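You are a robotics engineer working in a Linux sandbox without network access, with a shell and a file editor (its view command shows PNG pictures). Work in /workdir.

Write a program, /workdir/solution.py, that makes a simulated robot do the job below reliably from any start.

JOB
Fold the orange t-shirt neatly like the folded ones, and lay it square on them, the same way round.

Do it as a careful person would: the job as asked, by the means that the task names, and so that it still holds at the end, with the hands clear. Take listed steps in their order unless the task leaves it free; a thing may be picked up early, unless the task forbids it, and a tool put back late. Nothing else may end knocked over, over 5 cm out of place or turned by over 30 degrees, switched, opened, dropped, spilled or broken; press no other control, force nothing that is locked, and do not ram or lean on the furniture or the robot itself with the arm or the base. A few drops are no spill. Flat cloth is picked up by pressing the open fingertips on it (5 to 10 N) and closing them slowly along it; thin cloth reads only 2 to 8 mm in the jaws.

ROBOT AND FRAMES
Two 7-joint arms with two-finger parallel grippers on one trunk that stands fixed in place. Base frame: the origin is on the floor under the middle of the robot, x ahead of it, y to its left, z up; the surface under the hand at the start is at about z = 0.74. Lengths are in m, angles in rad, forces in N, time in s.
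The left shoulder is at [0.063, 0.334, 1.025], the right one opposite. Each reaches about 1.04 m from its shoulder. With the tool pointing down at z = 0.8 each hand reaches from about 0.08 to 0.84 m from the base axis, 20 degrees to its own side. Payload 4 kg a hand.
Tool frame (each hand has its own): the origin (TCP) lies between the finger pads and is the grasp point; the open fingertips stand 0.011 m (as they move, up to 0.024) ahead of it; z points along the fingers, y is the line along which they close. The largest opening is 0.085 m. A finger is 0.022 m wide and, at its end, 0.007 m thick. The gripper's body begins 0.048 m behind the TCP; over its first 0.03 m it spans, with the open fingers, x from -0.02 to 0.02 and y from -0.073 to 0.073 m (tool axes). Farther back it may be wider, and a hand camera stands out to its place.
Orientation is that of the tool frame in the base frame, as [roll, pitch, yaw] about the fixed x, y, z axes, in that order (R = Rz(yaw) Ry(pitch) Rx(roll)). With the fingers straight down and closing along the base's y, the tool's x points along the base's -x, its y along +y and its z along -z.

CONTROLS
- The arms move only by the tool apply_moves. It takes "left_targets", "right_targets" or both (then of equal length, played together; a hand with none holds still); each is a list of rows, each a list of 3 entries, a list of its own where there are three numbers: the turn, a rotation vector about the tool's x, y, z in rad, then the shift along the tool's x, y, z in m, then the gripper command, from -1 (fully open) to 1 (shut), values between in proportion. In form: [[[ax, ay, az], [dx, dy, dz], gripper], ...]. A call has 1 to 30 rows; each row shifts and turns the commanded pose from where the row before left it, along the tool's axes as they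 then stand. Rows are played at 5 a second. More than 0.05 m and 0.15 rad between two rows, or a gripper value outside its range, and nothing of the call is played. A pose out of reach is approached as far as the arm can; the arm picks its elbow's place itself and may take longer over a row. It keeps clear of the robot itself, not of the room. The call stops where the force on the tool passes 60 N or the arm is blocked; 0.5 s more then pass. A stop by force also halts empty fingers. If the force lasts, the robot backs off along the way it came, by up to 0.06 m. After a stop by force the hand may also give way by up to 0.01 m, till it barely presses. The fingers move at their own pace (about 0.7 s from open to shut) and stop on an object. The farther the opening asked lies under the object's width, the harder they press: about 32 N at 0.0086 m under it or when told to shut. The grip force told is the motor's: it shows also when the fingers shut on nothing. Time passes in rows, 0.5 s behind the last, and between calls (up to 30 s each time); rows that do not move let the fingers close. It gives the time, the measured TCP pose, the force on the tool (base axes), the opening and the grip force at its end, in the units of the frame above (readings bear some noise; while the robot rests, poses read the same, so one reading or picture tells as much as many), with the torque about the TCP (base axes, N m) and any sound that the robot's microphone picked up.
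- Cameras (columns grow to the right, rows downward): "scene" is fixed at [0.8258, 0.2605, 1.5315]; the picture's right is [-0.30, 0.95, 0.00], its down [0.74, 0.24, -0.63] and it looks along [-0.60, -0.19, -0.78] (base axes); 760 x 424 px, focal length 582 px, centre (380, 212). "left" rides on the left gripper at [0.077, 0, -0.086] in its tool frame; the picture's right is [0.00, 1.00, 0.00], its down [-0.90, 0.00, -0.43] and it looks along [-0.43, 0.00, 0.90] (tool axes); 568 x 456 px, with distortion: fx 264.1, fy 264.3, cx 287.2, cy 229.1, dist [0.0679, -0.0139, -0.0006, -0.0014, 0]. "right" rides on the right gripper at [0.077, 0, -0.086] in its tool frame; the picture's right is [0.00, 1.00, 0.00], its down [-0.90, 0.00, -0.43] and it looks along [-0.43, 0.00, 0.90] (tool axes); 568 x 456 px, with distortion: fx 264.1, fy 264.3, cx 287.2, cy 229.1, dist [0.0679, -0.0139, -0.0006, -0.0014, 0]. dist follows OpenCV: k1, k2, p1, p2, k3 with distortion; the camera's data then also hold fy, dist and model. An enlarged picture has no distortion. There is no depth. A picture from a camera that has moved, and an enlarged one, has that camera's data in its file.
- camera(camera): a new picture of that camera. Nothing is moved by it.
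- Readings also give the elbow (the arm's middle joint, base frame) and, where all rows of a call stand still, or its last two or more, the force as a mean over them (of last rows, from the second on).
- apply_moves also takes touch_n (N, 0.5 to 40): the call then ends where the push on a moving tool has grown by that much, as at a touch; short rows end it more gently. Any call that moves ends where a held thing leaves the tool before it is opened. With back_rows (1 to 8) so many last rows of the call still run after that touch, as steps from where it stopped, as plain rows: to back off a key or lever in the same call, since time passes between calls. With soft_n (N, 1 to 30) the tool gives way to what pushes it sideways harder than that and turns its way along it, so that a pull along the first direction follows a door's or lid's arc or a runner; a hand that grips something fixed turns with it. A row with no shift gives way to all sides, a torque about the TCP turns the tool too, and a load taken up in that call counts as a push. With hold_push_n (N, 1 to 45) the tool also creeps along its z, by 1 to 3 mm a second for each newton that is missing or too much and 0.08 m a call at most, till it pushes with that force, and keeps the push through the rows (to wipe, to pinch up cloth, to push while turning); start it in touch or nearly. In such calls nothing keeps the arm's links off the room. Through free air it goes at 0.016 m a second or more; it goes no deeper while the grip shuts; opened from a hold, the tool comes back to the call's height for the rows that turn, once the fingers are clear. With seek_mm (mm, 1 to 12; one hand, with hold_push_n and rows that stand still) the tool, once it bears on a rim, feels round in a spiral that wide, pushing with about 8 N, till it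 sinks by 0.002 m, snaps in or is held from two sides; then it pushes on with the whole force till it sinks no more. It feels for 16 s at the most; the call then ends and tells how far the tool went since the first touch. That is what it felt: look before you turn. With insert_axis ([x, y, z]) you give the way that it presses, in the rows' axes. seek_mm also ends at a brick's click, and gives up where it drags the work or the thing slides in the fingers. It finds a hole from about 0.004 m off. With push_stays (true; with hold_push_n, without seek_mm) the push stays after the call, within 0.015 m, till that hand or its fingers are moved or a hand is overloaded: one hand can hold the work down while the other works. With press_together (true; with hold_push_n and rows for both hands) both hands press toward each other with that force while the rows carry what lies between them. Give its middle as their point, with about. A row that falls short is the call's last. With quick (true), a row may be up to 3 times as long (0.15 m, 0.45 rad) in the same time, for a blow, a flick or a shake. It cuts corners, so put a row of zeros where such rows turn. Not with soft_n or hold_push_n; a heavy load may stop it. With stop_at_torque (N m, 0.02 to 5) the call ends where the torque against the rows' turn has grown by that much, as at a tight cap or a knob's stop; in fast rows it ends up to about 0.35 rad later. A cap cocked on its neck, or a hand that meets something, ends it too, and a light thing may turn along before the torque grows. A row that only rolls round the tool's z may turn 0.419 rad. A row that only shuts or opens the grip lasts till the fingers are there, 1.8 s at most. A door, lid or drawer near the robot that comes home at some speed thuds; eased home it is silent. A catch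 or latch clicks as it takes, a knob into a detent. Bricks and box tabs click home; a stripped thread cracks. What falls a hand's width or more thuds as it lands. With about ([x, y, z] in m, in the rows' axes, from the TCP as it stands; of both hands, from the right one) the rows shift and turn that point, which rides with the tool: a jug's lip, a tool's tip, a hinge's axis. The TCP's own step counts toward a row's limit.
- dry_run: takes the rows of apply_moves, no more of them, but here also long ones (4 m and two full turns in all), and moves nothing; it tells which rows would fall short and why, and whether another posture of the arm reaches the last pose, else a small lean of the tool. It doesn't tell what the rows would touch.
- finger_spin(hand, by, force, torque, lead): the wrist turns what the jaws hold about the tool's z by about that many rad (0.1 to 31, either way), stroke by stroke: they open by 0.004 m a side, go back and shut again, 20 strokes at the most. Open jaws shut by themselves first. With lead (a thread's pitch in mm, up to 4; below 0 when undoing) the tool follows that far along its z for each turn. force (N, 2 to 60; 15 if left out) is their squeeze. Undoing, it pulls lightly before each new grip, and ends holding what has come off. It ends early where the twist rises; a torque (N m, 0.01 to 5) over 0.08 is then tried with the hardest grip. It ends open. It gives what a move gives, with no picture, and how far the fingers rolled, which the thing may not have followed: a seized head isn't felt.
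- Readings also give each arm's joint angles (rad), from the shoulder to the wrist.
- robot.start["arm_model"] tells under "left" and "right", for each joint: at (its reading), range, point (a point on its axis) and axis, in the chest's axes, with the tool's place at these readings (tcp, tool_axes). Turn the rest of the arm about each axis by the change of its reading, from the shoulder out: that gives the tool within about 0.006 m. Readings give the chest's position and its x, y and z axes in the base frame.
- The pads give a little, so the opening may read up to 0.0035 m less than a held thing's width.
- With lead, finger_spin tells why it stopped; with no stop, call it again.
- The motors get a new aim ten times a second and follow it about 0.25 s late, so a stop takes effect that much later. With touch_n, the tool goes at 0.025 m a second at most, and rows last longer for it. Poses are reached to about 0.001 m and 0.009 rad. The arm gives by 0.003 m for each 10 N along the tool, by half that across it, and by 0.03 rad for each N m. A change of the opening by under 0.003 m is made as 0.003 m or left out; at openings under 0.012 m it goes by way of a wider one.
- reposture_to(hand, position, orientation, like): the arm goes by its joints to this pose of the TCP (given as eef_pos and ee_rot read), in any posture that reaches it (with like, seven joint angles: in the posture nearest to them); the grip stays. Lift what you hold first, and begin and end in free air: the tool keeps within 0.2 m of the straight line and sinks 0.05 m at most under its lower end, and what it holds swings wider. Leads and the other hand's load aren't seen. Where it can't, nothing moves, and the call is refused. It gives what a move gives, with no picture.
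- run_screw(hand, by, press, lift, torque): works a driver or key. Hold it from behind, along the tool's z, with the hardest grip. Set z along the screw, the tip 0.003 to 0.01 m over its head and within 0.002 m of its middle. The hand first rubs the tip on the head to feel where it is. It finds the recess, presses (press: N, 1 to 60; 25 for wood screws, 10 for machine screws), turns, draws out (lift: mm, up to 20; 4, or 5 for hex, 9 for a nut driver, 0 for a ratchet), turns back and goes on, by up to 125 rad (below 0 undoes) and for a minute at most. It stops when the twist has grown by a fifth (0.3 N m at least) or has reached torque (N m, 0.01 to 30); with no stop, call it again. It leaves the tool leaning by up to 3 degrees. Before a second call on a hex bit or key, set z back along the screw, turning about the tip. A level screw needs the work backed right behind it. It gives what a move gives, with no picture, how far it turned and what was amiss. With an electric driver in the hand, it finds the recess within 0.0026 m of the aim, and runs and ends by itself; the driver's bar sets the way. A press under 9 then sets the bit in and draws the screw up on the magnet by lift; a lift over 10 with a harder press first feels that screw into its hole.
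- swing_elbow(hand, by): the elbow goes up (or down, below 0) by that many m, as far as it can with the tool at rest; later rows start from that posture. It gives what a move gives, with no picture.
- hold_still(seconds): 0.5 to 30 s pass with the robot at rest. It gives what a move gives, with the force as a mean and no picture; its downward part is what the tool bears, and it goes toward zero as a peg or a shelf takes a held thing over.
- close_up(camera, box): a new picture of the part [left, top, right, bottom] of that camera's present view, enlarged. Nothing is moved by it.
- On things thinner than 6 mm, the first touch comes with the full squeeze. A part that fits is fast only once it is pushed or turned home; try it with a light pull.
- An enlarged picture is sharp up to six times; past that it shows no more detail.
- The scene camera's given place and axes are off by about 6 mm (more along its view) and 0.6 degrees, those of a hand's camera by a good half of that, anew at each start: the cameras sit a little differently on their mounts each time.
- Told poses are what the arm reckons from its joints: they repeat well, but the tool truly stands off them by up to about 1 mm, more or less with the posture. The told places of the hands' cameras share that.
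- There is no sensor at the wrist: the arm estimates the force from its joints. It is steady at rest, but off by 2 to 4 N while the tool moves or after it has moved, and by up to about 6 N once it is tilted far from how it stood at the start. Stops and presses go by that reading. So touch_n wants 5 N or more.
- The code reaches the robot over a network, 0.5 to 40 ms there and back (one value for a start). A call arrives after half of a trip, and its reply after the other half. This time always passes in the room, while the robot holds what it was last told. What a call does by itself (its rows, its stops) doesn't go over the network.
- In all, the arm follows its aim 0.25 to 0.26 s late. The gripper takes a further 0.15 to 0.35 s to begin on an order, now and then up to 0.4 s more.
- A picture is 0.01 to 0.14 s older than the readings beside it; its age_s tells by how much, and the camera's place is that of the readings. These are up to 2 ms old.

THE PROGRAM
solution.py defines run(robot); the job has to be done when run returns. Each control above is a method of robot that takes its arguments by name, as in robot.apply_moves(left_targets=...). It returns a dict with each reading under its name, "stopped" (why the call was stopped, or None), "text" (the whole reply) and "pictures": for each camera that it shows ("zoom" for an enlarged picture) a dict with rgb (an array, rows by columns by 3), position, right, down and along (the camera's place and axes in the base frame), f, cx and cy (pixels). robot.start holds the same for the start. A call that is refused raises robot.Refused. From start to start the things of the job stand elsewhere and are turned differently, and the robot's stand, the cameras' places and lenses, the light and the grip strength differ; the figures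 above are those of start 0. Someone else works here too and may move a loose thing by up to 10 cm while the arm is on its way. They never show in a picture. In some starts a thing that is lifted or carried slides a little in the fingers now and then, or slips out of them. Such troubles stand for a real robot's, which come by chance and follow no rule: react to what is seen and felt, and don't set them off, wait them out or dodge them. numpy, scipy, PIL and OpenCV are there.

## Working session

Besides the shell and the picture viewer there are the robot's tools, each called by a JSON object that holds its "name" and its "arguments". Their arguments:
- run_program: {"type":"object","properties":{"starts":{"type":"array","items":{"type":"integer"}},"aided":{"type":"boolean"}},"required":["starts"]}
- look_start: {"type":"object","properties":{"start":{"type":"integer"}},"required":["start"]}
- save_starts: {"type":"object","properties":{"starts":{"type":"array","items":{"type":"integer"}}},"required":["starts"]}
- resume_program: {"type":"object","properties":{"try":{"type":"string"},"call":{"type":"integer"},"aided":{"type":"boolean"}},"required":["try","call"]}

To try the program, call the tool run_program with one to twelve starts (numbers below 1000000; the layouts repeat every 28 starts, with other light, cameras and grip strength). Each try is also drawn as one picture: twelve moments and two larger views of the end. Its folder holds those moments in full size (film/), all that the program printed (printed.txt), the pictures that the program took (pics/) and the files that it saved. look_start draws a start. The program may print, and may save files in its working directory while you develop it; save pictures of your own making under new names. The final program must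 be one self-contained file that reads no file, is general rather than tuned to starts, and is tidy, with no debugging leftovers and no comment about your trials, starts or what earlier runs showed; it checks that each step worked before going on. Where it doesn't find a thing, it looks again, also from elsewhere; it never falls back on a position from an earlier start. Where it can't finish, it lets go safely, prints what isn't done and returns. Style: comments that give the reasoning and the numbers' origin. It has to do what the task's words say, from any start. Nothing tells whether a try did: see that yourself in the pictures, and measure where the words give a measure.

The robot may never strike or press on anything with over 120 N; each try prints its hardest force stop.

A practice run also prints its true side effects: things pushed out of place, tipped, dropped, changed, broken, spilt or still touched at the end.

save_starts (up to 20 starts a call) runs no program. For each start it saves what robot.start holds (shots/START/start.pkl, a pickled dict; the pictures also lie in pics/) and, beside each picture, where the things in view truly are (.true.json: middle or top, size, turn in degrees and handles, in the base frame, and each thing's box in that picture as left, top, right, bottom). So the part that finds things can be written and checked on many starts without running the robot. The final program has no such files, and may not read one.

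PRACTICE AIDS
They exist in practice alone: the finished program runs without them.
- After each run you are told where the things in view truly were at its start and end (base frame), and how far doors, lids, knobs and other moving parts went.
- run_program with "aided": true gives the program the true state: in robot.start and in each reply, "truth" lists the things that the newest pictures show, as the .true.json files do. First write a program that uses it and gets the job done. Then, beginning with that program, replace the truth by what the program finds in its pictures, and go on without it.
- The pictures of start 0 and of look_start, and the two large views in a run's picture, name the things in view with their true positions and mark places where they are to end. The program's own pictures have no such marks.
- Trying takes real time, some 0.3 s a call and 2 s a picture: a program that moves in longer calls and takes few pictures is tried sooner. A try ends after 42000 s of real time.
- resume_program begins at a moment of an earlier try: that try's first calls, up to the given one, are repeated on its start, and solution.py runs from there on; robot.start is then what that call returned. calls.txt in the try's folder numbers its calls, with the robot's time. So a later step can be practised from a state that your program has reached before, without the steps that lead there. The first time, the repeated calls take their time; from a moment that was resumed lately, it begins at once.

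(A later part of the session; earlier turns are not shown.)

```bash
cd /workdir/dev; cat src/c_see.py
```

```text
# ---------------------------------------------------------------- the table from above

CELL = 0.002                                        # about one pixel from 0.55 m
GRID = np.stack(np.meshgrid(np.arange(0.10, 1.30, CELL), np.arange(-0.80, 1.00, CELL), indexing="ij"), -1)
CLOTH = TABLE + 0.003                               # the height of flat cloth's outline


def project(picture, xy, z):
    """The pixels at which a hand camera shows the points (xy, z), and how finely it shows them:
    0 outside the picture and in its lower part, where the fingers are."""
    offset = np.concatenate([xy, np.full_like(xy[..., :1], z)], -1) - np.asarray(picture["position"])
    depth = np.maximum(offset @ np.asarray(picture["along"]), 1e-3)
    x, y = (np.clip(offset @ np.asarray(picture[axis]) / depth, -1.3, 1.3) for axis in ("right", "down"))
    k1, k2, p1, p2, k3 = picture.get("dist", np.zeros(5))
    r2 = x * x + y * y
    radial = 1 + r2 * (k1 + r2 * (k2 + r2 * k3))
    # OpenCV counts from the middle of the first pixel, the camera's data from its corner.
    u = picture["f"] * (x * radial + 2 * p1 * x * y + p2 * (r2 + 2 * x * x)) + picture["cx"] - 0.5
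    v = picture.get("fy", picture["f"]) * (y * radial + p1 * (r2 + 2 * y * y) + 2 * p2 * x * y) + picture["cy"] - 0.5
    rows, columns = picture["rgb"].shape[:2]
    clear = (y < 0.12) & (u > 2) & (u < columns - 3) & (v > 2) & (v < rows - 3)
    return u.astype(np.float32), v.astype(np.float32), clear / (offset * offset).sum(-1)


def shades(picture):
    """Per pixel: orangeness, which is 0 half-way between table and cloth, and log brightness.
    log(red / green) hardly changes with light and shadow: about 0.1 on the wood, 0.65 on the cloth.
    On the cloth log(green / blue) is about as large; yellow and brown things have four times that."""
    rgb = cv2.GaussianBlur(picture["rgb"].astype(np.float32), (0, 0), 0.8) + 4
    redness = np.log(rgb[..., 0] / rgb[..., 1])
    redness[np.log(rgb[..., 1] / rgb[..., 2]) > np.maximum(2.2 * redness, 0.6)] = 0.1
    lit = redness[rgb[..., 0] > 60]
    wood, cloth = np.median(np.append(lit[lit < 0.38], 0.1)), np.median(np.append(lit[lit >= 0.38], 0.65))
    return np.dstack([redness - (wood + cloth) / 2, np.log(rgb.mean(-1))]).astype(np.float32)


def polygon_mask(points):
    mask = np.zeros(GRID.shape[:2], np.uint8)
    cells = np.round((np.asarray(points) - GRID[0, 0]) / CELL).astype(np.int32)
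    cv2.fillConvexPoly(mask, cv2.convexHull(cells[:, ::-1].copy()), 1)
    return mask > 0


def sample(image, points):
    """A map's values at points on the table."""
    cells = (np.asarray(points) - GRID[0, 0]) / CELL
    return ndimage.map_coordinates(image.astype(np.float32), np.moveaxis(cells, -1, 0), order=1)


class TopView:
    """Pictures put together on the plane at height z. With a pile given, it and what it hides
    count as unseen, since it has the shirt's colour."""

    def __init__(self, pictures, z=CLOTH, pile=None):
        finest = np.zeros(GRID.shape[:2])
        values = np.zeros((*finest.shape, 2), np.float32)
        for picture in pictures:
            u, v, fineness = project(picture, GRID, z)
            if pile:
                fineness[polygon_mask(pile.silhouette(np.asarray(picture["position"]), z))] = 0
            finer = fineness > finest
            values[finer] = cv2.remap(shades(picture), u, v, cv2.INTER_LINEAR)[finer]
            finest[finer] = fineness[finer]
        self.seen, self.brightness = finest > 0, values[..., 1]
        # Closing bridges the dark creases, opening drops specks of noise.
        orange = (self.seen & (values[..., 0] > 0)).astype(np.uint8)
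        orange = cv2.morphologyEx(orange, cv2.MORPH_CLOSE, np.ones((3, 3), np.uint8))
        self.orange = ndimage.binary_fill_holes(cv2.morphologyEx(orange, cv2.MORPH_OPEN, np.ones((3, 3), np.uint8)))

    def patches(self):
        """The masks of the orange things of 0.02 m2 or more (a fifth of a folded shirt), largest first."""
        labels, count = ndimage.label(self.orange)
        areas = np.bincount(labels.ravel(), minlength=count + 1) * CELL ** 2
        return [labels == label for label in np.argsort(-areas) if label and areas[label] > 0.02]

    def cut_off(self, mask):
        """How much of a patch's outline, in m, borders on what was not seen."""
        return CELL * np.count_nonzero(ndimage.binary_dilation(mask) & ~self.seen)

    def edge(self, mask, points, way):
        """How far from each point a patch ends along `way`; nan where that end was not seen."""
        steps = np.arange(-0.9, 0.9, CELL / 2)
        inside = sample(mask, points[:, None] + steps[:, None] * way) > 0.5
        ends = steps[len(steps) - 1 - np.argmax(inside[:, ::-1], 1)] + CELL / 4
        visible = sample(self.seen, points + (ends[:, None] + 0.005) * way) > 0.99
        return np.where(inside.any(1) & visible, ends, np.nan)


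def contour_of(mask):
    """A patch's outline as cells (column, row)."""
    return max(cv2.findContours(mask.astype(np.uint8), cv2.RETR_EXTERNAL, cv2.CHAIN_APPROX_NONE)[0], key=len)


def places(cells):
    return np.asarray(cells, float).reshape(-1, 2)[:, ::-1] * CELL + GRID[0, 0]


def box_of(mask):
    """The smallest rectangle round a patch: its frame (along the longer side, facing away from
    the robot), its length and width, and the share of it that the patch fills."""
    corners = places(cv2.boxPoints(cv2.minAreaRect(contour_of(mask))))
    short, long = sorted((corners[1] - corners[0], corners[2] - corners[1]), key=np.linalg.norm)
    length, width = np.linalg.norm(long), np.linalg.norm(short)
    frame = Frame(corners.mean(0), (azimuth_of(long) + 90) % 180 - 90)
    return frame, length, width, mask.sum() * CELL ** 2 / (length * width)


def find_collar(mask, heading):
    """The middle of the line between the collar's two tips, or None. The neckline makes a bay
    in the outline, about 0.14 wide and 0.02 deep, that opens toward `heading`."""
    outline = contour_of(mask)
    hull = np.sort(cv2.convexHull(outline, returnPoints=False).ravel())
    outline, centre = places(outline), GRID[mask].mean(0)
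    best, collar = 0.0005, None         # m2; a third of the bay's area
    for first, last in zip(hull, np.append(hull[1:], hull[0] + len(outline))):
        shore = outline[np.arange(first, last + 1) % len(outline)]
        width = np.linalg.norm(shore[-1] - shore[0])
        if not 0.08 < width < 0.20:
            continue
        along = (shore[-1] - shore[0]) / width
        outward = np.array([along[1], -along[0]])
        outward *= np.sign(outward @ (shore[0] - centre))
        offset, depth = (shore - shore[0]) @ along, (shore[0] - shore) @ outward
        areas = depth * np.gradient(offset)
        if outward @ direction(heading) > 0.9 and areas.sum() > best:
            best, collar = areas.sum(), shore[0] + along * (areas @ offset) / areas.sum()
    return collar


def find_table(pictures, things):
    """The x of the table's near and far edge: the first clear steps in brightness or colour
    before and behind the things on it. Grain and shadows stay under 0.15, the edges are over 0.5."""
    (near, right), (far, left) = things.min(0), things.max(0)
    band, x = GRID[:, (GRID[0, :, 1] > right - 0.05) & (GRID[0, :, 1] < left + 0.15)], GRID[:, 0, 0]
    changes = []
    for picture in pictures:
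        u, v, fineness = project(picture, band, TABLE)
        values = cv2.remap(shades(picture), u, v, cv2.INTER_LINEAR)
        bare = ndimage.binary_erosion((fineness > 0) & (values[..., 0] < 0), iterations=4)
        changes.append(np.ma.array(np.roll(values, -3, 0) - np.roll(values, 3, 0), mask=np.dstack([~bare] * 2)))
    changes = np.ma.concatenate(changes, 1)
    seen = changes[..., 0].count(1) >= 40
    step = seen * np.linalg.norm(np.ma.median(changes, 1).filled(0) * [4, 1], axis=1)
    edges = x[(step > 0.28) & (step == ndimage.maximum_filter1d(step, 9))]
    before, behind = edges[(edges < near + 0.005) & (edges > near - 0.15)], edges[edges > far + 0.1]
    return (before[-1] if len(before) else near), (behind[0] if len(behind) else x[seen][-1])


class Pile(Frame):
    """The folded shirts: a frame at their middle, their size and the height of their top."""

    def __init__(self, origin, heading, length, width, top):
        super().__init__(origin, heading)
        self.length, self.width, self.top = length, width, top

    def corners(self, margin=0.0):
        return self.point(np.array([1, 1, -1, -1]) * (self.length / 2 + margin),
                          np.array([1, -1, -1, 1]) * (self.width / 2 + margin))

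    def covers(self, xy, margin):
        ahead, left = self.local(xy)
        return abs(ahead) < self.length / 2 + margin and abs(left) < self.width / 2 + margin

    def silhouette(self, eye, z):
        """Points round what the pile covers of the plane at height z, seen from `eye`."""
        corners = self.corners(0.015)
        return np.vstack([corners, eye[:2] + (corners - eye[:2]) * (eye[2] - z) / (eye[2] - self.top)])


def height_of(pictures, frame, ahead=(-0.12, 0.16), left=(-0.10, 0.10)):
    """The height at which two pictures of one camera agree best on a part of the cloth."""
    patch = frame.point(*np.meshgrid(np.arange(*ahead, CELL), np.arange(*left, CELL), indexing="ij"))
    images = [shades(picture)[..., 1].copy() for picture in pictures]
    heights, scores = np.arange(TABLE + 0.005, TABLE + 0.12, 0.001), []
    for z in heights:
        views = [cv2.remap(image, *project(picture, patch, z)[:2], cv2.INTER_LINEAR) for picture, image in zip(pictures, images)]
        # The hand's shadow moves with it, so only fine detail counts.
        details = [(view - cv2.GaussianBlur(view, (0, 0), 4)).ravel() for view in views]
        scores.append(np.corrcoef(details)[0, 1])
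    return float(heights[np.argmax(scores)])


def measure_pile(pictures, rough):
    """The pile in two pictures from above it, or None where they don't show all of it."""
    top = height_of(pictures, rough)
    view = TopView(pictures, top)
    masks = [mask for mask in view.patches() if sample(mask, rough.origin[None])[0] > 0.5]
    if not masks or view.cut_off(masks[0]) > 0.02:
        return None
    frame, _, _, filled = box_of(masks[0])
    if filled < 0.85:
        return None
    for heading in (frame.heading, frame.heading + 180):
        collar = find_collar(masks[0], heading)
        if collar is not None:
            frame = Frame(frame.origin, heading)
            along, across = frame.point(np.linspace(-0.12, 0.10, 23), 0), frame.point(0, np.linspace(-0.1, 0.1, 21))
            left, right = (np.nanmedian(view.edge(masks[0], along, way)) for way in (frame.left, -frame.left))
            front, back = frame.local(collar)[0], np.nanmedian(view.edge(masks[0], across, -frame.ahead))
            return Pile(frame.point((front - back) / 2, (left - right) / 2), heading, front + back, left + right, top)
    return None


def near_right_corner(pictures, pile):
    """The frame at that corner of the pile, along its right edge; or None. The shirt never covers it."""
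    view, expected = TopView(pictures, pile.top), polygon_mask(pile.corners())
    mask = max(view.patches(), key=lambda mask: (mask & expected).sum(), default=view.orange)
    ahead = np.arange(-0.12, 0.10, 0.01)
    side = straight_line(ahead, -view.edge(mask, pile.point(ahead, 0), -pile.left))
    if not side:
        return None
    edge = Frame(pile.point(0, side[1]), pile.heading + np.degrees(np.arctan(side[0])))
    back = view.edge(mask, edge.point(0, np.arange(0.03, 0.12, 0.01)), -edge.ahead)
    return None if np.isnan(back).all() else Frame(edge.point(-np.nanmedian(back), 0), edge.heading)


def outermost(mask, way, inset):
    """The place farthest along `way` that is at least `inset` inside a patch."""
    inner = GRID[ndimage.distance_transform_edt(mask) * CELL >= inset]
    if not len(inner):
        raise Trouble("no part of the shirt lies in reach")
    return inner[np.argmax(inner @ way)]


def straight_line(positions, values):
    """(slope, offset) of a line through the values that were seen, deaf to a few strays; or None."""
    positions, values = positions[np.isfinite(values)], values[np.isfinite(values)]
    if len(values) < 6:
        return None
    first, second = np.triu_indices(len(values), 1)
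    slope = np.median((values[second] - values[first]) / (positions[second] - positions[first]))
    return slope, np.median(values - slope * positions)
```

```bash
cd /workdir/dev; sed -n 1,420p src/d_job.py
```

```text
# ---------------------------------------------------------------- the job

# The shirt as it lies flat, measured in pictures from above; a sleeve's tip stands out from the body.
SHIRT_LENGTH, SHIRT_WIDTH, SLEEVE = 0.68, 0.47, 0.07
# A pinch takes the more sheets, the wider and deeper it is: (opening, depth, least reading of the jaws).
# Each sheet adds 0.0014 to the reading, and a pinch doubles what it takes, so the doubled shirt needs most.
LIGHT_PINCH, FULL_PINCH = (0.04, 0.002, 0.0008), (0.07, 0.0035, 0.0054)
V = dict(over=0.02, k=0.015, base=0.01)


class Job:
    def __init__(self, robot):
        self.arms = Arms(robot)
        self.pile = self.corner = None                  # the pile, and the corner by which it is followed
        self.view = self.shirt = None                   # the last look and the shirt's mask in it
        self.near = self.far = None                     # x of the table's edges
        self.shirt_y = None                             # where to look for the shirt
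        self.grasps, self.lifted = {}, False

    # ---- looking

    def scan(self, hand, y):
        """Three overlapping pictures that cover the table's depth."""
        pictures = []
        for x in (0.62, 0.40, 0.90):
            self.arms.travel(hand, *view_pose(hand, (x, y)))
            pictures.append(self.arms.picture(hand))
        return pictures

    def park(self, hand, y):
        self.arms.travel(hand, *view_pose(hand, (0.58, SIDE[hand] * max(0.33, SIDE[hand] * y + 0.45))))

    def survey(self):
        """Find the table, the pile and the shirt. Of two orange things the squarer is the pile."""
        for left, right in ((0.3, -0.25), (0.5, -0.1), (0.15, -0.45)):
            self.park("right", left)
            pictures = self.scan("left", left) + self.scan("right", right)
            view = TopView(pictures)
            patches = sorted(view.patches()[:2], key=lambda mask: box_of(mask)[3])
            if len(patches) == 2 and all(view.cut_off(mask) < 0.02 for mask in patches):
                self.near, self.far = find_table(pictures, GRID[patches[0] | patches[1]])
                self.shirt_y = GRID[patches[0]][:, 1].mean()
                if self.look_at_pile(box_of(patches[1])[0]):
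                    return
        raise Trouble("the shirt and the pile were not both found")

    def pile_pictures(self, centre):
        """Two pictures 0.16 apart, the second nearer the shoulder, so that it is in reach too."""
        self.park("left", centre[1])
        outward = np.sign(centre[1] - SHOULDER["right"][1])
        position, turn = view_pose("right", centre + [0, 0.08 * outward])
        pictures = []
        for shift in (0.0, -0.16 * outward):
            self.arms.travel("right", position + [0, shift, 0], turn)
            pictures.append(self.arms.picture("right"))
        return pictures

    def look_at_pile(self, rough):
        """Measure the pile; where it isn't wholly in view, centre on what is and look again."""
        for _ in range(3):
            pictures = self.pile_pictures(rough.origin)
            pile = measure_pile(pictures, rough)
            corner = pile and near_right_corner(pictures, pile)
            if corner:
                self.pile, self.corner = pile, corner
                return True
            boxes = [box_of(mask)[0] for mask in TopView(pictures).patches()]
            near = [box for box in boxes if np.linalg.norm(box.origin - rough.origin) < 0.15]
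            if not near:
                break
            rough = near[0]
        return False

    def follow_pile(self):
        """Someone may have moved the pile. Its corner repeats within 3 mm and 1 degree."""
        for _ in range(2):
            pile, old = self.pile, self.corner
            new = near_right_corner(self.pile_pictures(pile.origin), pile)
            if not new or np.linalg.norm(new.origin - old.origin) < 0.008 and abs(new.heading - old.heading) < 2.5:
                return
            origin, heading = new.point(*old.local(pile.origin)), pile.heading + new.heading - old.heading
            self.pile, self.corner = Pile(origin, heading, pile.length, pile.width, pile.top), new

    def look(self):
        """Look at the shirt from above; from elsewhere if it lies to one side or doesn't show."""
        for shift in (0.0, 0.0, 0.3, -0.3):
            y = self.shirt_y + shift
            self.park("right", y)
            view = TopView(self.scan("left", y), pile=self.pile)
            if view.patches():
                self.view, self.shirt = view, view.patches()[0]
                self.shirt_y = GRID[self.shirt][:, 1].mean()
                if abs(self.shirt_y - y) < 0.15:
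                    return
        raise Trouble("the shirt is not to be seen")

    def side_edge(self, frame, side, start, end):
        """The shirt's left (1) or right (-1) edge between two distances behind a frame's origin,
        as (slope, offset) in that frame, or None where the pile or the table's edge hides it."""
        ahead = -np.arange(start, end, 0.01)
        ahead = ahead[frame.point(ahead, 0)[:, 0] > self.near + 0.03]
        return straight_line(ahead, side * self.view.edge(self.shirt, frame.point(ahead, 0), side * frame.left))

    def collar(self):
        """The collar's middle. Where a tip is turned over, the neckline makes no bay; the
        shoulders still slope away from it, so the middle of the farthest 0.025 serves."""
        collar = find_collar(self.shirt, 0)
        cloth = GRID[self.shirt]
        end = cloth[:, 0].max()
        if collar is None or collar[0] < end - 0.03:
            collar = np.array([end, cloth[cloth[:, 0] > end - 0.025, 1].mean()])
        return collar

    def lies_spread(self):
        """Whether the shirt is as wide as its body and covers half of what it covers when flat."""
        cloth = GRID[self.shirt]
        return np.ptp(cloth[:, 1]) > SHIRT_WIDTH and len(cloth) * CELL ** 2 > 0.5 * SHIRT_WIDTH * SHIRT_LENGTH

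    def flat_frame(self):
        """The frame at the collar of the shirt if it lies flat, collar away from the robot; or None."""
        collar = self.collar()
        frame = Frame(collar, 0)
        # Between 0.32 and 0.52 behind the collar the outline is the body's, clear of the sleeves.
        edges = {side: self.side_edge(frame, side, 0.32, 0.52) for side in (1, -1)}
        edges = {side: np.polyval(line, -0.42) for side, line in edges.items() if line}
        if not edges or len(edges) == 2 and edges[1] - edges[-1] < 0.85 * SHIRT_WIDTH:
            return None
        middle = np.mean([edge - side * SHIRT_WIDTH / 2 for side, edge in edges.items()])
        frame = Frame(collar, azimuth_of([0.42, -middle]))
        # Shoulders that lie flat end 0.03 behind the collar's tips at the fold lines.
        shoulders = self.view.edge(self.shirt, frame.point(0, np.array([-0.5, 0.5]) * self.pile.width), frame.ahead)
        return frame if abs(frame.heading) < 20 and not np.any(shoulders < -0.07) else None

    def doubled_frame(self):
        """The frame on the cross fold, behind the collar, and its distance from the collar;
        None unless the shirt lies doubled to the pile's length."""
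        frame, left = Frame(self.collar(), 0), np.arange(-0.15, 0.19, 0.01)
        fold = straight_line(left, self.view.edge(self.shirt, frame.point(0, left), -frame.ahead))
        if not fold:
            return None
        heading = np.degrees(np.arctan(fold[0]))
        length = fold[1] * np.cos(np.radians(heading))
        if abs(heading) > 15 or abs(length - self.pile.length) > 0.022:
            return None
        return Frame(frame.origin - length * direction(heading), heading), length

    def lies_as_seen(self):
        """Whether the outline round both pinches, now seen from close by, is where it was.
        The view from so low differs in up to a fifth of the cells where cloth is heaped."""
        for hand, grasp in self.grasps.items():
            view = TopView([self.arms.picture(hand)], pile=self.pile)
            window = view.seen & self.view.seen & (np.linalg.norm(GRID - grasp.xy, axis=-1) < 0.11)
            window &= GRID[..., 0] > self.near
            if np.count_nonzero(window & (view.orange != self.shirt)) > 0.2 * np.count_nonzero(window):
                return False
        return True

    # ---- pinching, carrying, letting go

    def take(self, plan, pinch):
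        """Pinch the shirt with both hands where `plan` says, in its order. If the shirt was moved
        while they were on their way, look and plan anew."""
        self.grasps, confirmed = plan(), False
        for looks_left in (2, 1, 0):
            if max(grasp.excess for grasp in self.grasps.values()) > 0.02:
                raise Trouble("the shirt lies out of reach")
            if next(iter(self.grasps)) == "right":
                self.park("left", self.shirt_y)
            for hand, grasp in self.grasps.items():
                hover = hover_pose(hand, grasp.xy, TABLE + 0.2, grasp.turn, self.other_arm(hand))
                self.arms.travel(hand, *hover, opening=pinch[0])
                self.arms.unwind(hand, *hover)
                self.arms.go({hand: grasp.pose(0.09)})
            if confirmed or not looks_left or self.lies_as_seen():
                break
            self.rise(0.1)
            self.look()
            earlier, self.grasps = self.grasps, plan()
            confirmed = all(np.linalg.norm(earlier[hand].xy - self.grasps[hand].xy) < 0.015 for hand in HANDS)
        self.pinch(*pinch)

    def other_arm(self, hand):
        other = HANDS[hand == "left"]
        return arm_points(other, *self.arms.aim[other][:2])

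    def pinch(self, opening, depth, least):
        """Press the fingertips on the cloth, close them along it and lift by 0.03; a hand that has
        too little lets go and tries wider and deeper, twice at most, as each try leaves a ridge. The last rows down are short, to touch gently.
        A path that ends 2 to 4 mm under the table's top presses with 4 to 10 N, as the arm gives.
        Rows that only close would each wait for the fingers, so they also sway by half a mm."""
        hands = HANDS

        def at(height, width, shift=0.0):
            return {hand: (*self.grasps[hand].pose(height, shift), width) for hand in hands}
        for tries_left in (2, 1, 0):
            rows = round(opening / 0.013)
            closing = [at(-depth, opening * max(0, 1 - row / rows), 0.0005 * (-1) ** row) for row in range(1, rows + 5)]
            self.arms.go(*(at(height, opening) for height in (0.05, 0.016, 0.008, 0.003, -depth)),
                         *closing, at(0.015, 0), at(0.03, 0))
            hands = [hand for hand in HANDS if self.arms.reading[hand + "_gripper_width"] < least]
            if not hands:
                return
            if tries_left:
                opening, depth = min(opening + 0.007, FULL_OPENING), depth + 0.0007
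                self.arms.go(at(0.01, 0), *(at(height, opening) for height in (0.01, 0.03, 0.05, 0.05)))
        for hand in hands:
            if not self.arms.holds(hand):
                raise Trouble(f"the {hand} hand cannot pinch the cloth")

    def carry(self, *stops, step=Arms.ROW_SHIFT):
        self.lifted = True
        self.arms.go(*stops, step=step)
        for hand in HANDS:
            if not self.arms.holds(hand):
                raise Trouble(f"the cloth slipped from the {hand} hand")

    def abreast(self, frame, half, z, turns):
        """The stop with the hands `half` to either side of a frame's origin, and clear of the pile.
        `turns` holds their orientations for a frame that faces along x."""
        stop, other = {}, None
        for hand in HANDS:
            xy = frame.point(0, SIDE[hand] * half)
            height = max(z, self.pile.top + 0.02) if self.pile.covers(xy, 0.02) else z
            floor = self.pile.top if self.pile.covers(xy, 0.15) else TABLE
            stop[hand] = carry_pose(hand, xy, height, spin(frame.heading) @ turns[hand], floor, other)
            other = arm_points(hand, *stop[hand])
        return stop

    def farthest(self, frame, ahead, half, z, turns):
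        """The largest distance along a frame, up to `ahead`, at which both hands reach abreast."""
        for ahead in ahead - np.arange(0, 0.5, 0.01):
            stop = self.abreast(Frame(frame.point(ahead, 0), frame.heading), half, z, turns)
            if all(np.linalg.norm(arm_joints(hand, *stop[hand])[2] - SHOULDER[hand]) <= EASY_SPAN for hand in HANDS):
                break
        return ahead

    def let_go(self, outward):
        """Open a little and leave sideways over the cloth's edge, so that the finger that is
        inside the fold doesn't lift it."""
        start = {hand: self.arms.aim[hand] for hand in HANDS}
        self.arms.go(*({hand: (position + [*(out * outward), up], turn, 0.035) for hand, (position, turn, _) in start.items()}
                       for out, up in ((0, 0.001), (0.001, 0.002), (0.002, 0.003), (0.015, 0.005), (0.025, 0.015), (0.03, 0.035))))
        self.rise(0.08)

    def put_down(self, lead):
        """After trouble. A shirt in the air is laid beside the pile, drawn out along `lead`, the way
        in which its held part belongs, so that it keeps its print up and its collar away."""
        tips = {hand: position + TIP_AHEAD * turn[:, 2] for hand, (position, turn, _) in self.arms.aim.items()}
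        if self.lifted:
            middle, place = (tips["left"] + tips["right"]) / 2, np.array([self.near + 0.3, self.lane(0.31)])
            self.shirt_y = place[1]
            self.arms.go(*({hand: carry_pose(hand, (tips[hand] - middle)[:2] + place + along * lead, z, tool(grasp.yaw))
                            for hand, grasp in self.grasps.items()}
                           for along, z in ((-0.15, max(middle[2], TABLE + 0.3)), (0.15, TABLE + 0.06))))
        if min(opening for _, _, opening in self.arms.aim.values()) < FULL_OPENING:
            self.let_go(lead)

    def rise(self, height):
        """Lift both hands. Where they stand in line, the near one has reached in under the other
        arm, and withdraws toward its own side."""
        stop, other = {}, None
        in_line = abs(self.arms.aim["left"][0][1] - self.arms.aim["right"][0][1]) < 0.15
        for hand in self.grasps:
            position, turn, _ = self.arms.aim[hand]
            tip = position + TIP_AHEAD * turn[:, 2]
            aside = 0.22 * SIDE[hand] if in_line and stop else 0.0
            stop[hand] = hover_pose(hand, tip[:2] + [0, aside], tip[2] + height, turn, other)
            other = arm_points(hand, *stop[hand])
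        self.arms.go(stop)

    # ---- the steps

    def lane(self, clearance, least=0.0):
        """The y of a line along x that lies `clearance` left of the pile, and not right of `least`."""
        return max(least, self.pile.corners()[:, 1].max() + clearance)

    def in_reach(self, hand):
        """The part of the shirt that a hand reaches when it leans by 45 degrees at most."""
        return self.shirt & (np.linalg.norm(GRID - SHOULDER[hand][:2], axis=-1) < 0.94)

    def spread(self):
        """Hang the shirt by its outermost tips and lay it down away from the robot, hem first."""
        def plan():
            # 0.024 inside the outline, both fingers stand on cloth.
            return {hand: Grasp(hand, outermost(self.in_reach(hand), direction(90 * SIDE[hand]), 0.024), 90 * SIDE[hand])
                    for hand in HANDS}
        self.take(plan, LIGHT_PINCH)
        turns = {hand: tool(self.grasps[hand].yaw) for hand in HANDS}
        line = Frame((0, self.lane(0.31, 0.05)), 0)
        start = self.near + 0.10

        def at(x, height, half=0.26):
            # The sleeve ends are 0.57 apart, less what the pinches gather.
            x = self.farthest(line, min(x, self.far - 0.12), half, TABLE + height, turns)
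            return self.abreast(Frame(line.point(x, 0), 0), half, TABLE + height, turns)
        # From the sleeves the hem hangs 0.54 lower. Leading by more than the hands sink drags it flat.
        self.carry(at(start + 0.15, 0.29, 0.24), at(start + 0.03, 0.58), at(start, 0.55), at(start + 0.05, 0.48),
                   at(start + 0.30, 0.36), at(start + 0.50, 0.10), at(start + 0.52, 0.05))
        self.let_go(line.ahead)
        self.shirt_y = line.origin[1]

    def lay_flat(self):
        """Hang the shirt by its hem corners, swing the collar out and draw the hem back over the table."""
        def plan():
            corners = {hand: outermost(self.shirt, direction(135 * SIDE[hand]), 0.0) for hand in HANDS}
            hem = Frame((0, 0), np.clip(azimuth_of(corners["left"] - corners["right"]) - 90, -30, 30))
            # The fingers close along the hem: 0.016 keeps their width on cloth, 0.012 more their opening.
            return {hand: Grasp(hand, outermost(self.shirt, direction(hem.heading + 135 * SIDE[hand]), 0.016)
                                - SIDE[hand] * 0.012 * hem.left, hem.heading) for hand in HANDS}
        self.take(plan, LIGHT_PINCH)
        hem = self.grasps["left"].xy - self.grasps["right"].xy
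        # A corner may lie turned under, so the hem is not pulled wider than it lay. A pinch that reads
        # more than front and back has gathered some of the hem, about 0.01 for each further sheet;
        # unless the hands give that much, the taut hem pulls the cloth out of the jaws.
        gathered = sum(max(0.0, self.arms.reading[hand + "_gripper_width"] - 0.0035) for hand in HANDS) * 0.011 / 0.0014
        half = (np.clip(np.linalg.norm(hem), SHIRT_WIDTH - 0.12, SHIRT_WIDTH - 0.055) - min(gathered, 0.03)) / 2
        turns = {hand: tool(self.grasps[hand].yaw - np.clip(azimuth_of(hem) - 90, -30, 30)) for hand in HANDS}
        line = Frame((0, self.lane(0.28)), 0)

        def at(x, height):
            return self.abreast(Frame(line.point(x, 0), 0), half, TABLE + height, turns)
        # The collar is to land so far out that the hem stays on the table after a last drag of
        # 0.06. What the reach lacks, a swing makes up: the collar goes on by about 0.35 s times
        # the speed at which the hands stop.
        hang, drag = SHIRT_LENGTH + 0.025, 0.06
        landing = self.near + SHIRT_LENGTH + drag
        turning = self.farthest(line, min(landing - 0.05, self.far - 0.11), half, TABLE + hang, turns)
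        step = np.clip((landing - 0.12 - turning) / 0.35 * 0.2, Arms.ROW_SHIFT, 0.09)
        landing = min(landing, turning + 0.35 * step / 0.2)
        self.carry(at(min(GRID[self.shirt][:, 0].min() + 0.1, turning - 0.3), 0.3), at(turning - 0.3, hang))
        self.carry(at(turning, hang), at(turning, hang), at(turning - 0.04, hang - 0.17), step=step)
        # At these distances from the collar the hanging part is taut enough to leave no pleat.
        # The hands stay 0.22 from the robot's middle; what is slack then falls over the table's edge.
        self.carry(*(at(max(landing - back, 0.22), height)
                     for back, height in ((0.46, 0.33), (drag + 0.57, 0.2), (drag + 0.66, 0.025))))
        self.let_go(-line.ahead)
        self.shirt_y = line.origin[1]

    def double(self):
        """Lift the shirt at the cross fold and lay it down again with its lower half underneath."""
        def plan():
            frame = self.flat_frame()
            if not frame:
                raise Trouble("the shirt does not lie flat")
            fold = Frame(frame.point(-self.pile.length, 0), frame.heading)
            points, grasps = fold.point(np.linspace(-0.025, 0.025, 6), 0), {}
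            for hand in HANDS:
                way = SIDE[hand] * fold.left
                edges = self.view.edge(self.shirt, points, way)
                edge = np.nanmedian(edges) if np.isfinite(edges).any() else SHIRT_WIDTH / 2 - 0.02
                grasps[hand] = Grasp(hand, fold.origin + (edge - 0.018) * way, azimuth_of(way))
            return grasps
        self.take(plan, LIGHT_PINCH)
        left, right = (self.grasps[hand].xy for hand in HANDS)
        fold, half = Frame((left + right) / 2, azimuth_of(left - right) - 90), np.linalg.norm(left - right) / 2 + 0.002
        turns = {hand: tool(self.grasps[hand].yaw - fold.heading) for hand in HANDS}
        # Beside the pile. Where that is too far left for the right hand, the right flap may lie on the
        # pile, as long as the open fingers have 0.06 between it and the fold line.
        line = Frame((0, min(self.lane(0.26, -0.05), self.lane(self.pile.width / 2 + 0.06, 0.37))), 0)
        hang, end = TABLE + self.pile.length + 0.06, self.near + 0.08
        start = self.farthest(line, end + 0.40, half, hang, turns)
        lift = [self.abreast(Frame(fold.point(ahead, 0), fold.heading), half, z, turns) for ahead, z in ((0.01, TABLE + 0.1), (0.04, hang - 0.05))]
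        self.carry(*lift, *(self.abreast(Frame(line.point(start - before, 0), 0), half, hang, turns) for before in (0.03, 0.01, 0, 0)))
        self.carry(*(self.abreast(Frame(line.point(min(start, end + before), 0), 0), half, TABLE + height, turns)
                     for before, height in ((0.38, 0.37), (0.31, 0.28), (0.23, 0.2), (0.06, 0.06), (0, 0.02))))
        self.let_go(-line.ahead)
        self.shirt_y = line.origin[1]

    def path_onto_pile(self, grasps, line, length, side):
        """Three legs for the fold line on one side (1 left, -1 right): over the pile, down to the
        pile's opposite edge, and back to its own. Cloth that touches stays where it is while the hands
        go sideways as fast as they sink; so the shirt comes in hanging free, and both later legs run
        at 45 degrees."""
        pile, body = self.pile, self.pile.width
        flap = (SHIRT_WIDTH - body) / 2 + SLEEVE
        middle, edge = (Frame(pile.point(-length / 2, left), pile.heading) for left in (0, -side * body / 2))
        # The fold is as wide as it is high, and the way back draws it in; so the flap goes 0.02 farther out.
        over = V["over"]
        clear, first = pile.top + body + flap + 0.01, side * (flap - over)
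        legs = ([(line, -side * 0.04, TABLE + 0.13), (line, -side * 0.095 - 0.055, clear - 0.1), (middle, body / 2 + 0.025, clear),
                 *((edge, first + before, clear) for before in (0.03, 0.01, 0))],
                [(edge, side * (across - over), pile.top + body + up)
                 for across, up in ((flap - 0.01, flap - 0.01), (0.08, 0.08), (0.01, 0.01), (0, -0.02))],
                [(edge, side * across, pile.top + height) for across, height in (
                    (0.02, body - 0.035), (0.11, body - 0.115), (0.18, body - 0.195), (body - 0.025, 0.022))])

        def stop_at(x, y, z, heading, leaning):
            stop, other = {}, None
            hanging = np.clip((z - pile.top - 0.03) / 0.1, 0, 1)
            for (hand, grasp), taut, sag in zip(grasps.items(), (0.003, -0.003), (V["base"], 0.0)):
                xy = Frame((x, y), heading).point(line.local(grasp.xy)[0] + taut, 0)
                turn = tool(grasp.yaw + heading - line.heading, leaning * grasp.lean)
                position, turn = carry_pose(hand, xy, z, turn, pile.top, other)
                # The shirt must hang square. The far end, which bears the sleeves, sags by 0.01; and where
                # the jaws are rolled by 30 degrees or more, the way round the lower finger takes 0.015.
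                rolled = min(1.0, 2 * abs(turn[2, 1]))
                stop[hand] = position + UP * hanging * (sag - V["k"] * rolled), turn
                other = arm_points(hand, *stop[hand])
            return stop
        # The hands straighten up on their way to the pile, where the arms have more room.
        # A hand's lean must suit every place on the way, so the stops lie 0.08 apart at most.
        last, path = None, []
        for leg in legs:
            path.append([])
            for frame, left, z in leg:
                station = np.array([*frame.point(0, left), z, frame.heading, frame is line])
                last = station if last is None else last
                count = int(np.linalg.norm((station - last)[:3]) / 0.08) + 1
                path[-1] += [stop_at(*between) for between in np.linspace(last, station, count + 1)[1:]]
                last = station
        return path

    def fold_onto_pile(self):
        """Hang the doubled shirt by one of its long fold lines and lay it on the pile in a zigzag.
        The hands stand in line; of both fold lines and both orders of the hands, the easiest is taken."""
        legs = lead = None

        def plan():
            nonlocal legs, lead
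```

```bash
cd /workdir/dev; sed -n 420,900p src/d_job.py; cat build.sh var.py devrun.py hooks.py res.py
```

```text
            nonlocal legs, lead
            doubled = self.doubled_frame()
            if not doubled:
                raise Trouble("the shirt does not lie doubled")
            frame, length = doubled
            options = []
            for side, (far, near) in product((1, -1), (HANDS[::-1], HANDS)):
                line = Frame(frame.point(0, side * (self.pile.width / 2 + 0.003)), frame.heading)
                # The far pinch must take the lower half too, which ends at the hem.
                shoulder = self.view.edge(self.shirt, line.origin[None], line.ahead)[0]
                far_end = np.nanmin([shoulder, SHIRT_LENGTH - length - 0.006])
                grasps = {far: Grasp(far, line.point(far_end - 0.03, 0), line.heading)}
                above = arm_points(far, *grasps[far].pose(0.06))
                grasps[near] = Grasp(near, line.point(0.022, 0), line.heading, other=above)
                if any(self.pile.covers(grasp.xy, 0.045) for grasp in grasps.values()):
                    continue
                path = self.path_onto_pile(grasps, line, length, side)
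                excess = max(max(strain(far, *stop[far]), strain(near, *stop[near], arm_points(far, *stop[far])))
                             for leg in path for stop in leg)
                # At the pile's right edge the left hand would lean low over the shirt, so that way costs more.
                cost = excess + sum(grasp.cost for grasp in grasps.values()) + 0.03 * (side == -1)
                options.append((cost, grasps, path, side))
                LOG('   option', side, far, round(options[-1][0], 3), round(excess, 3), [(round(g.excess, 3), round(g.yaw), g.lean) for g in grasps.values()], round(length, 3), round(frame.heading, 1), round(shoulder, 3))
            if not options:
                raise Trouble("the shirt lies too far on the pile to be pinched")
            _, grasps, legs, side = min(options, key=lambda option: option[0])
            lead = side * self.pile.left
            LOG('   chosen', side, next(iter(grasps)))
            return grasps
        self.take(plan, FULL_PINCH)
        self.carry(*legs[0])
        for leg in legs[1:]:
            self.carry(*leg, step=0.03)
        self.let_go(lead)

    # ---- the order of the steps, with their checks

    def check_packet(self):
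        """Seen from above, shirt and pile must make one rectangle of the pile's size, with a collar at
        its far end; and 0.025 inside the pile's edges the cloth must now be a shirt's thickness higher."""
        pile, pictures = self.pile, self.pile_pictures(self.pile.origin)
        packet = measure_pile(pictures, pile)
        if not packet or np.abs(np.subtract(pile.local(packet.corners()), pile.local(pile.corners()))).max() > 0.025:
            raise Trouble("the shirt lies on the pile, but stands out over its edges")
        inner = pile.width / 2 - 0.025
        if min(height_of(pictures, pile, (-0.14, 0.1), left) for left in ((-inner, 0.024 - inner), (inner - 0.024, inner))) < pile.top + 0.01:
            raise Trouble("the shirt lies on the pile, but does not cover it")

    def do(self):
        """Before each step, look whether the last one left the shirt as this one needs it. If not, or
        if the shirt was dropped, the round begins anew with spreading; four rounds are allowed for."""
        steps = ((self.spread, lambda: True, direction(0)), (self.lay_flat, self.lies_spread, direction(180)),
                 (self.double, self.flat_frame, direction(180)), (self.fold_onto_pile, self.doubled_frame, direction(90)))
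        self.survey()
        done, failed = 0, None
        for count in range(4 * len(steps)):
            if count:
                self.follow_pile()
            self.look()
            if not steps[done][1]():
                print(f"The shirt is not ready for {steps[done][0].__name__}; beginning anew.")
                done = 0
            step, _, lead = steps[done]
            self.lifted = False
            try:
                step()
                done, failed = done + 1, None
            except Trouble as trouble:
                print(f"In {step.__name__}: {trouble}.")
                self.put_down(lead)
                # A shirt that wasn't lifted lies as it did, and the step gets a second try.
                done, failed = 0 if self.lifted or failed == step else done, step
            if done == len(steps):
                return self.check_packet()
        raise Trouble("the shirt is not folded and not on the pile")

    def give_up(self):
        """Open both hands where they are, and lift them clear if they are low."""
        try:
            for height in (0.0, 0.0, 0.0, 0.1):
                self.arms.go({hand: (position + UP * height * (position[2] < TABLE + 0.2), turn, FULL_OPENING)
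                              for hand, (position, turn, _) in self.arms.aim.items()})
        except (Trouble, self.arms.robot.Refused) as trouble:
            print(f"The hands could not be lifted clear: {trouble}.")


def run(robot):
    job = Job(robot)
    try:
        job.do()
        print("The shirt lies folded on the pile.")
    except (Trouble, robot.Refused) as trouble:
        print(f"Not done: {trouble}.")
        job.give_up()
#!/bin/bash
cd /workdir; cat dev/src/[a-z]_*.py > dev/final.py; cat dev/final.py dev/hooks.py dev/devrun.py ${1:-dev/var.py} > solution.py
def setup(robot): pass
def vary(v):
    if v in (20, 26, 21, 23, 25): V['k'] = 0.02
    LOG('variant', v, V['k'], V['base'])
IDS = {0: [0.544, -0.301, 0.004], 1: [0.534, -0.328, -0.016], 2: [0.58, -0.353, 0.034], 3: [0.581, -0.318, 0.006], 4: [0.488, -0.363, 0.028], 5: [0.515, -0.341, 0.004], 6: [0.578, -0.305, 0.034], 7: [0.539, -0.369, 0.006], 8: [0.524, -0.279, -0.004], 9: [0.489, -0.334, 0.024], 10: [0.571, -0.409, -0.018], 11: [0.615, -0.103, -0.018], 12: [0.505, -0.408, -0.024], 13: [0.618, -0.347, -0.016], 14: [0.53, -0.454, 0.042], 15: [0.604, 0.052, 0.02], 16: [0.531, -0.421, 0.012], 17: [0.469, -0.346, 0.02], 18: [0.564, -0.453, 0.014], 19: [0.524, -0.039, -0.002], 20: [0.497, -0.461, -0.002], 21: [0.507, -0.449, -0.026], 22: [0.5, -0.43, 0.01], 23: [0.5, -0.356, -0.016], 24: [0.501, -0.309, -0.004], 25: [0.56, -0.287, -0.004], 26: [0.567, -0.469, -0.002], 27: [0.505, -0.284, 0.018]}
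def layout(job):
    return min(IDS, key=lambda k: np.linalg.norm(np.subtract([*job.pile.origin, job.pile.heading / 500], IDS[k]) + [0.005, 0.005, 0]))
def _wrap(name):
    fn = getattr(Job, name)
    def w(self, *a, **k):
        global STEP
        if name in ('spread', 'lay_flat', 'double', 'fold_onto_pile'): STEP = name
        LOG('>>', name); r = fn(self, *a, **k)
        if name in ('look_at_pile', 'follow_pile'): LOG('   pile', r, np.round(self.pile.origin, 3), round(self.pile.heading, 1), np.round([self.pile.length, self.pile.width, self.pile.top], 3), 'table', self.near, self.far)
        if name == 'look_at_pile' and r: vary(layout(self))
        if name == 'lies_as_seen': LOG('   seen', r)
        if name == 'take': LOG('   grasps', {h: (np.round(g.xy, 3).tolist(), round(g.yaw), round(float(np.degrees(np.arccos(min(1, -g.turn[2, 2]))))), round(g.excess, 3)) for h, g in self.grasps.items()})
        if name == 'carry' and STEP in ('fold_onto_pile', 'double'):
            for c in (('scene', 'left', 'right') if STEP != 'double' else ('scene',)): self.arms.robot.camera(camera=c)
        return r
    w.__name__ = name; setattr(Job, name, w)
STEP = None
for _n in ('look_at_pile', 'follow_pile', 'check_packet', 'put_down', 'lies_as_seen', 'take', 'spread', 'lay_flat', 'double', 'fold_onto_pile', 'look', 'carry'): _wrap(_n)
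class DevStop(BaseException): pass
_spread, _count = Job.spread, [0]
ROUNDS = 1
def spread(self):
    _count[0] += 1
    if _count[0] > ROUNDS: raise DevStop()
    return _spread(self)
Job.spread = spread
_run = run
def run(robot):
    r = Logged(robot)
    setup(r)
    try: _run(r)
    except Trouble as e: print('TROUBLE', e); LOG('TROUBLE', e)
    except DevStop: print('TROUBLE dev stop')


# ================= development hooks =================
import time as _time, pickle as _pickle
_T0 = _time.time()
def LOG(*a):
    with open('log.txt', 'a') as f: print(*a, file=f)
class Logged:
    def __init__(self, robot):
        self._r = robot; self.start = robot.start; self.Refused = robot.Refused; self.n = 0; self.lastT = None
    def __getattr__(self, name):
        fn = getattr(self._r, name)
        def call(**kw):
            self.n += 1
            try: r = fn(**kw)
            except self.Refused as e:
                LOG('REFUSED', name, str(e)[:200]); raise
            if name in ('camera', 'close_up'): LOG(f'#{self.n} {name} {kw["camera"]}'); return r
            extra = [l[:200] for l in r["text"].split("\n") if not l.startswith(("time:", "left_", "right_", "chest")) and "joints allow" not in l]
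            n = len(kw.get('left_targets') or kw.get('right_targets') or [])
            LOG(f"#{self.n} [{_time.time()-_T0:5.0f}s] t={r['time']} {name[:5]}{n}", *[f"{h[0]} {np.round(r[h+'_eef_pos'],3).tolist()} w={r[h+'_gripper_width']} F={np.round(r[h+'_ft_force'],1).tolist()}" for h in HANDS], extra or '')
            LOG('       J', *[np.round(r[h+'_joint angles'],2).tolist() for h in HANDS])
            for t in r.get('truth', []) or []:
                if isinstance(t, dict) and t['name'] == 'orange t-shirt':
                    s = str({k: v for k, v in t.items() if k not in ('name', 'box')})
                    if s != self.lastT: LOG('       T', s)
                    self.lastT = s
            return r
        return call
IDS = {0: [0.8258, 0.2605, 1.5315], 1: [0.6479, 0.6174, 1.2846], 2: [0.9334, -0.0858, 1.3889], 3: [0.8486, -0.0703, 1.4157], 4: [0.8846, 0.1993, 1.3932], 5: [0.8543, 0.3874, 1.3026], 6: [0.9449, -0.1682, 1.3278], 7: [0.9678, -0.1361, 1.3455], 8: [0.8452, 0.3076, 1.4359], 9: [0.1201, -0.3737, 1.4048], 10: [0.7722, -0.2762, 1.435], 11: [0.6558, -0.3373, 1.3404], 12: [0.8667, -0.2659, 1.3509], 13: [0.7577, 0.3821, 1.4451], 14: [0.8978, -0.1532, 1.3711], 15: [0.8518, 0.0021, 1.5064], 16: [0.7939, 0.2441, 1.4439], 17: [0.8714, 0.2983, 1.3339], 18: [0.7764, -0.2526, 1.5277], 19: [0.1356, 0.799, 1.4776], 20: [0.0984, 0.2656, 1.5024], 21: [0.846, 0.1335, 1.3803], 22: [0.8311, 0.3033, 1.3656], 23: [0.8742, 0.1007, 1.3895], 24: [0.7723, 0.1186, 1.5125], 25: [0.9667, -0.1523, 1.3084], 26: [0.8919, 0.1399, 1.4427], 27: [0.9261, 0.2455, 1.4113]}
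def variant(robot):
    p = np.array(robot.start['pictures']['scene']['position'])
    return min(IDS, key=lambda k: np.linalg.norm(p - IDS[k]))
# res.py TRY 'extra python' 'body' : var.py for a resume at the strip
import sys,re
d='/workdir/runs/'+sys.argv[1]
L=open(d+'/log.txt').read().split('\n')
l=[x for x in L if x.startswith('   pile')][-1]
v=[float(x) for x in re.findall(r'-?\d+\.?\d*(?:e-?\d+)?',l)]
y=float(sys.argv[2])
open('/workdir/dev/var.py','w').write(f'''
{sys.argv[3]}
def setup(robot): pass
def _run(robot):
    job = Job(robot)
    job.pile = Pile({v[:2]}, {v[2]}, {v[3]}, {v[4]}, {v[5]}); job.near, job.far, job.shirt_y = {v[6]}, {v[7]}, {y}
    LOG({l!r}); LOG('variant', {sys.argv[3]!r})
    {sys.argv[4]}
''')
```

```bash
cd /workdir; cat dev/fin.py; python dev/fin.py 030; cat runs/030_start21/printed.txt | tail -20; ls runs/030_start21 runs/030_start21/film
```

```text
# fin.py RUN [starts]: the packet from above, with the true pile outline
import sys,re
exec(open('/workdir/dev/t1.py').read())
def truth_pile(s):
    for t in true(s%28):
        if t['name'].startswith('folded'): return t
def pile_from_log(d):
    ls=[l for l in open(d+'/log.txt') if l.startswith('   pile')]
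    v=[float(x) for x in re.findall(r'-?\d+\.?\d*',ls[-1])]
    return Pile(v[:2],v[2],*v[3:6])
def fine(ps,fr,z,res=0.001,ha=0.25,hl=0.21):
    a,l=np.meshgrid(np.arange(ha,-ha,-res),np.arange(hl,-hl,-res),indexing='ij'); P=fr.point(a,l)
    fin=np.zeros(a.shape); im=np.zeros((*a.shape,3),np.uint8)
    for p in ps:
        u,v,f=project(p,P,z); m=f>fin; im[m]=cv2.remap(p['rgb'],u,v,cv2.INTER_CUBIC)[m]; fin[m]=f[m]
    def px(q):
        aa,ll=fr.local(q); return np.round(np.c_[(hl-ll)/res,(ha-aa)/res]).astype(np.int32)
    return im,px
if __name__=='__main__':
    out=[]
    ds=sorted(glob.glob(f'/workdir/runs/{sys.argv[1]}_start*'),key=lambda d:int(d.split('start')[1]))
    for d in ds:
        s=int(d.split('start')[1])
        if len(sys.argv)>2 and str(s) not in sys.argv[2:]: continue
        if re.search('TROUBLE|Traceback|is not folded',open(d+'/printed.txt').read()): continue
        ps=pics(os.path.basename(d)); r=[p for k,p in ps.items() if 'right' in k]
        pile=pile_from_log(d)
        im,px=fine(r[-2:],pile,0.79)
        im=np.clip(im*(200/np.percentile(im[...,0],80)),0,255).astype(np.uint8)
        cv2.polylines(im,[px(pile.corners())],True,(0,255,255),1)
        T=open(d+'/log.txt').read(); out.append(label(im,f'{s} ({s%28}) '+' '.join(re.findall(r'variant \d+ (.*)',T)[:1]+re.findall(r'chosen (.*)',T)[-1:])))
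    save('p.jpg',tile(out,4))
The shirt lies folded on the pile.
runs/030_start21:
calls.txt
film
film.png
log.txt
pics
printed.txt
solution.py

runs/030_start21/film:
00_0s.png
01_23s.png
02_43s.png
03_64s.png
04_86s.png
05_106s.png
06_120s.png
07_141s.png
08_166s.png
09_189s.png
10_217s.png
11_236s.png
```

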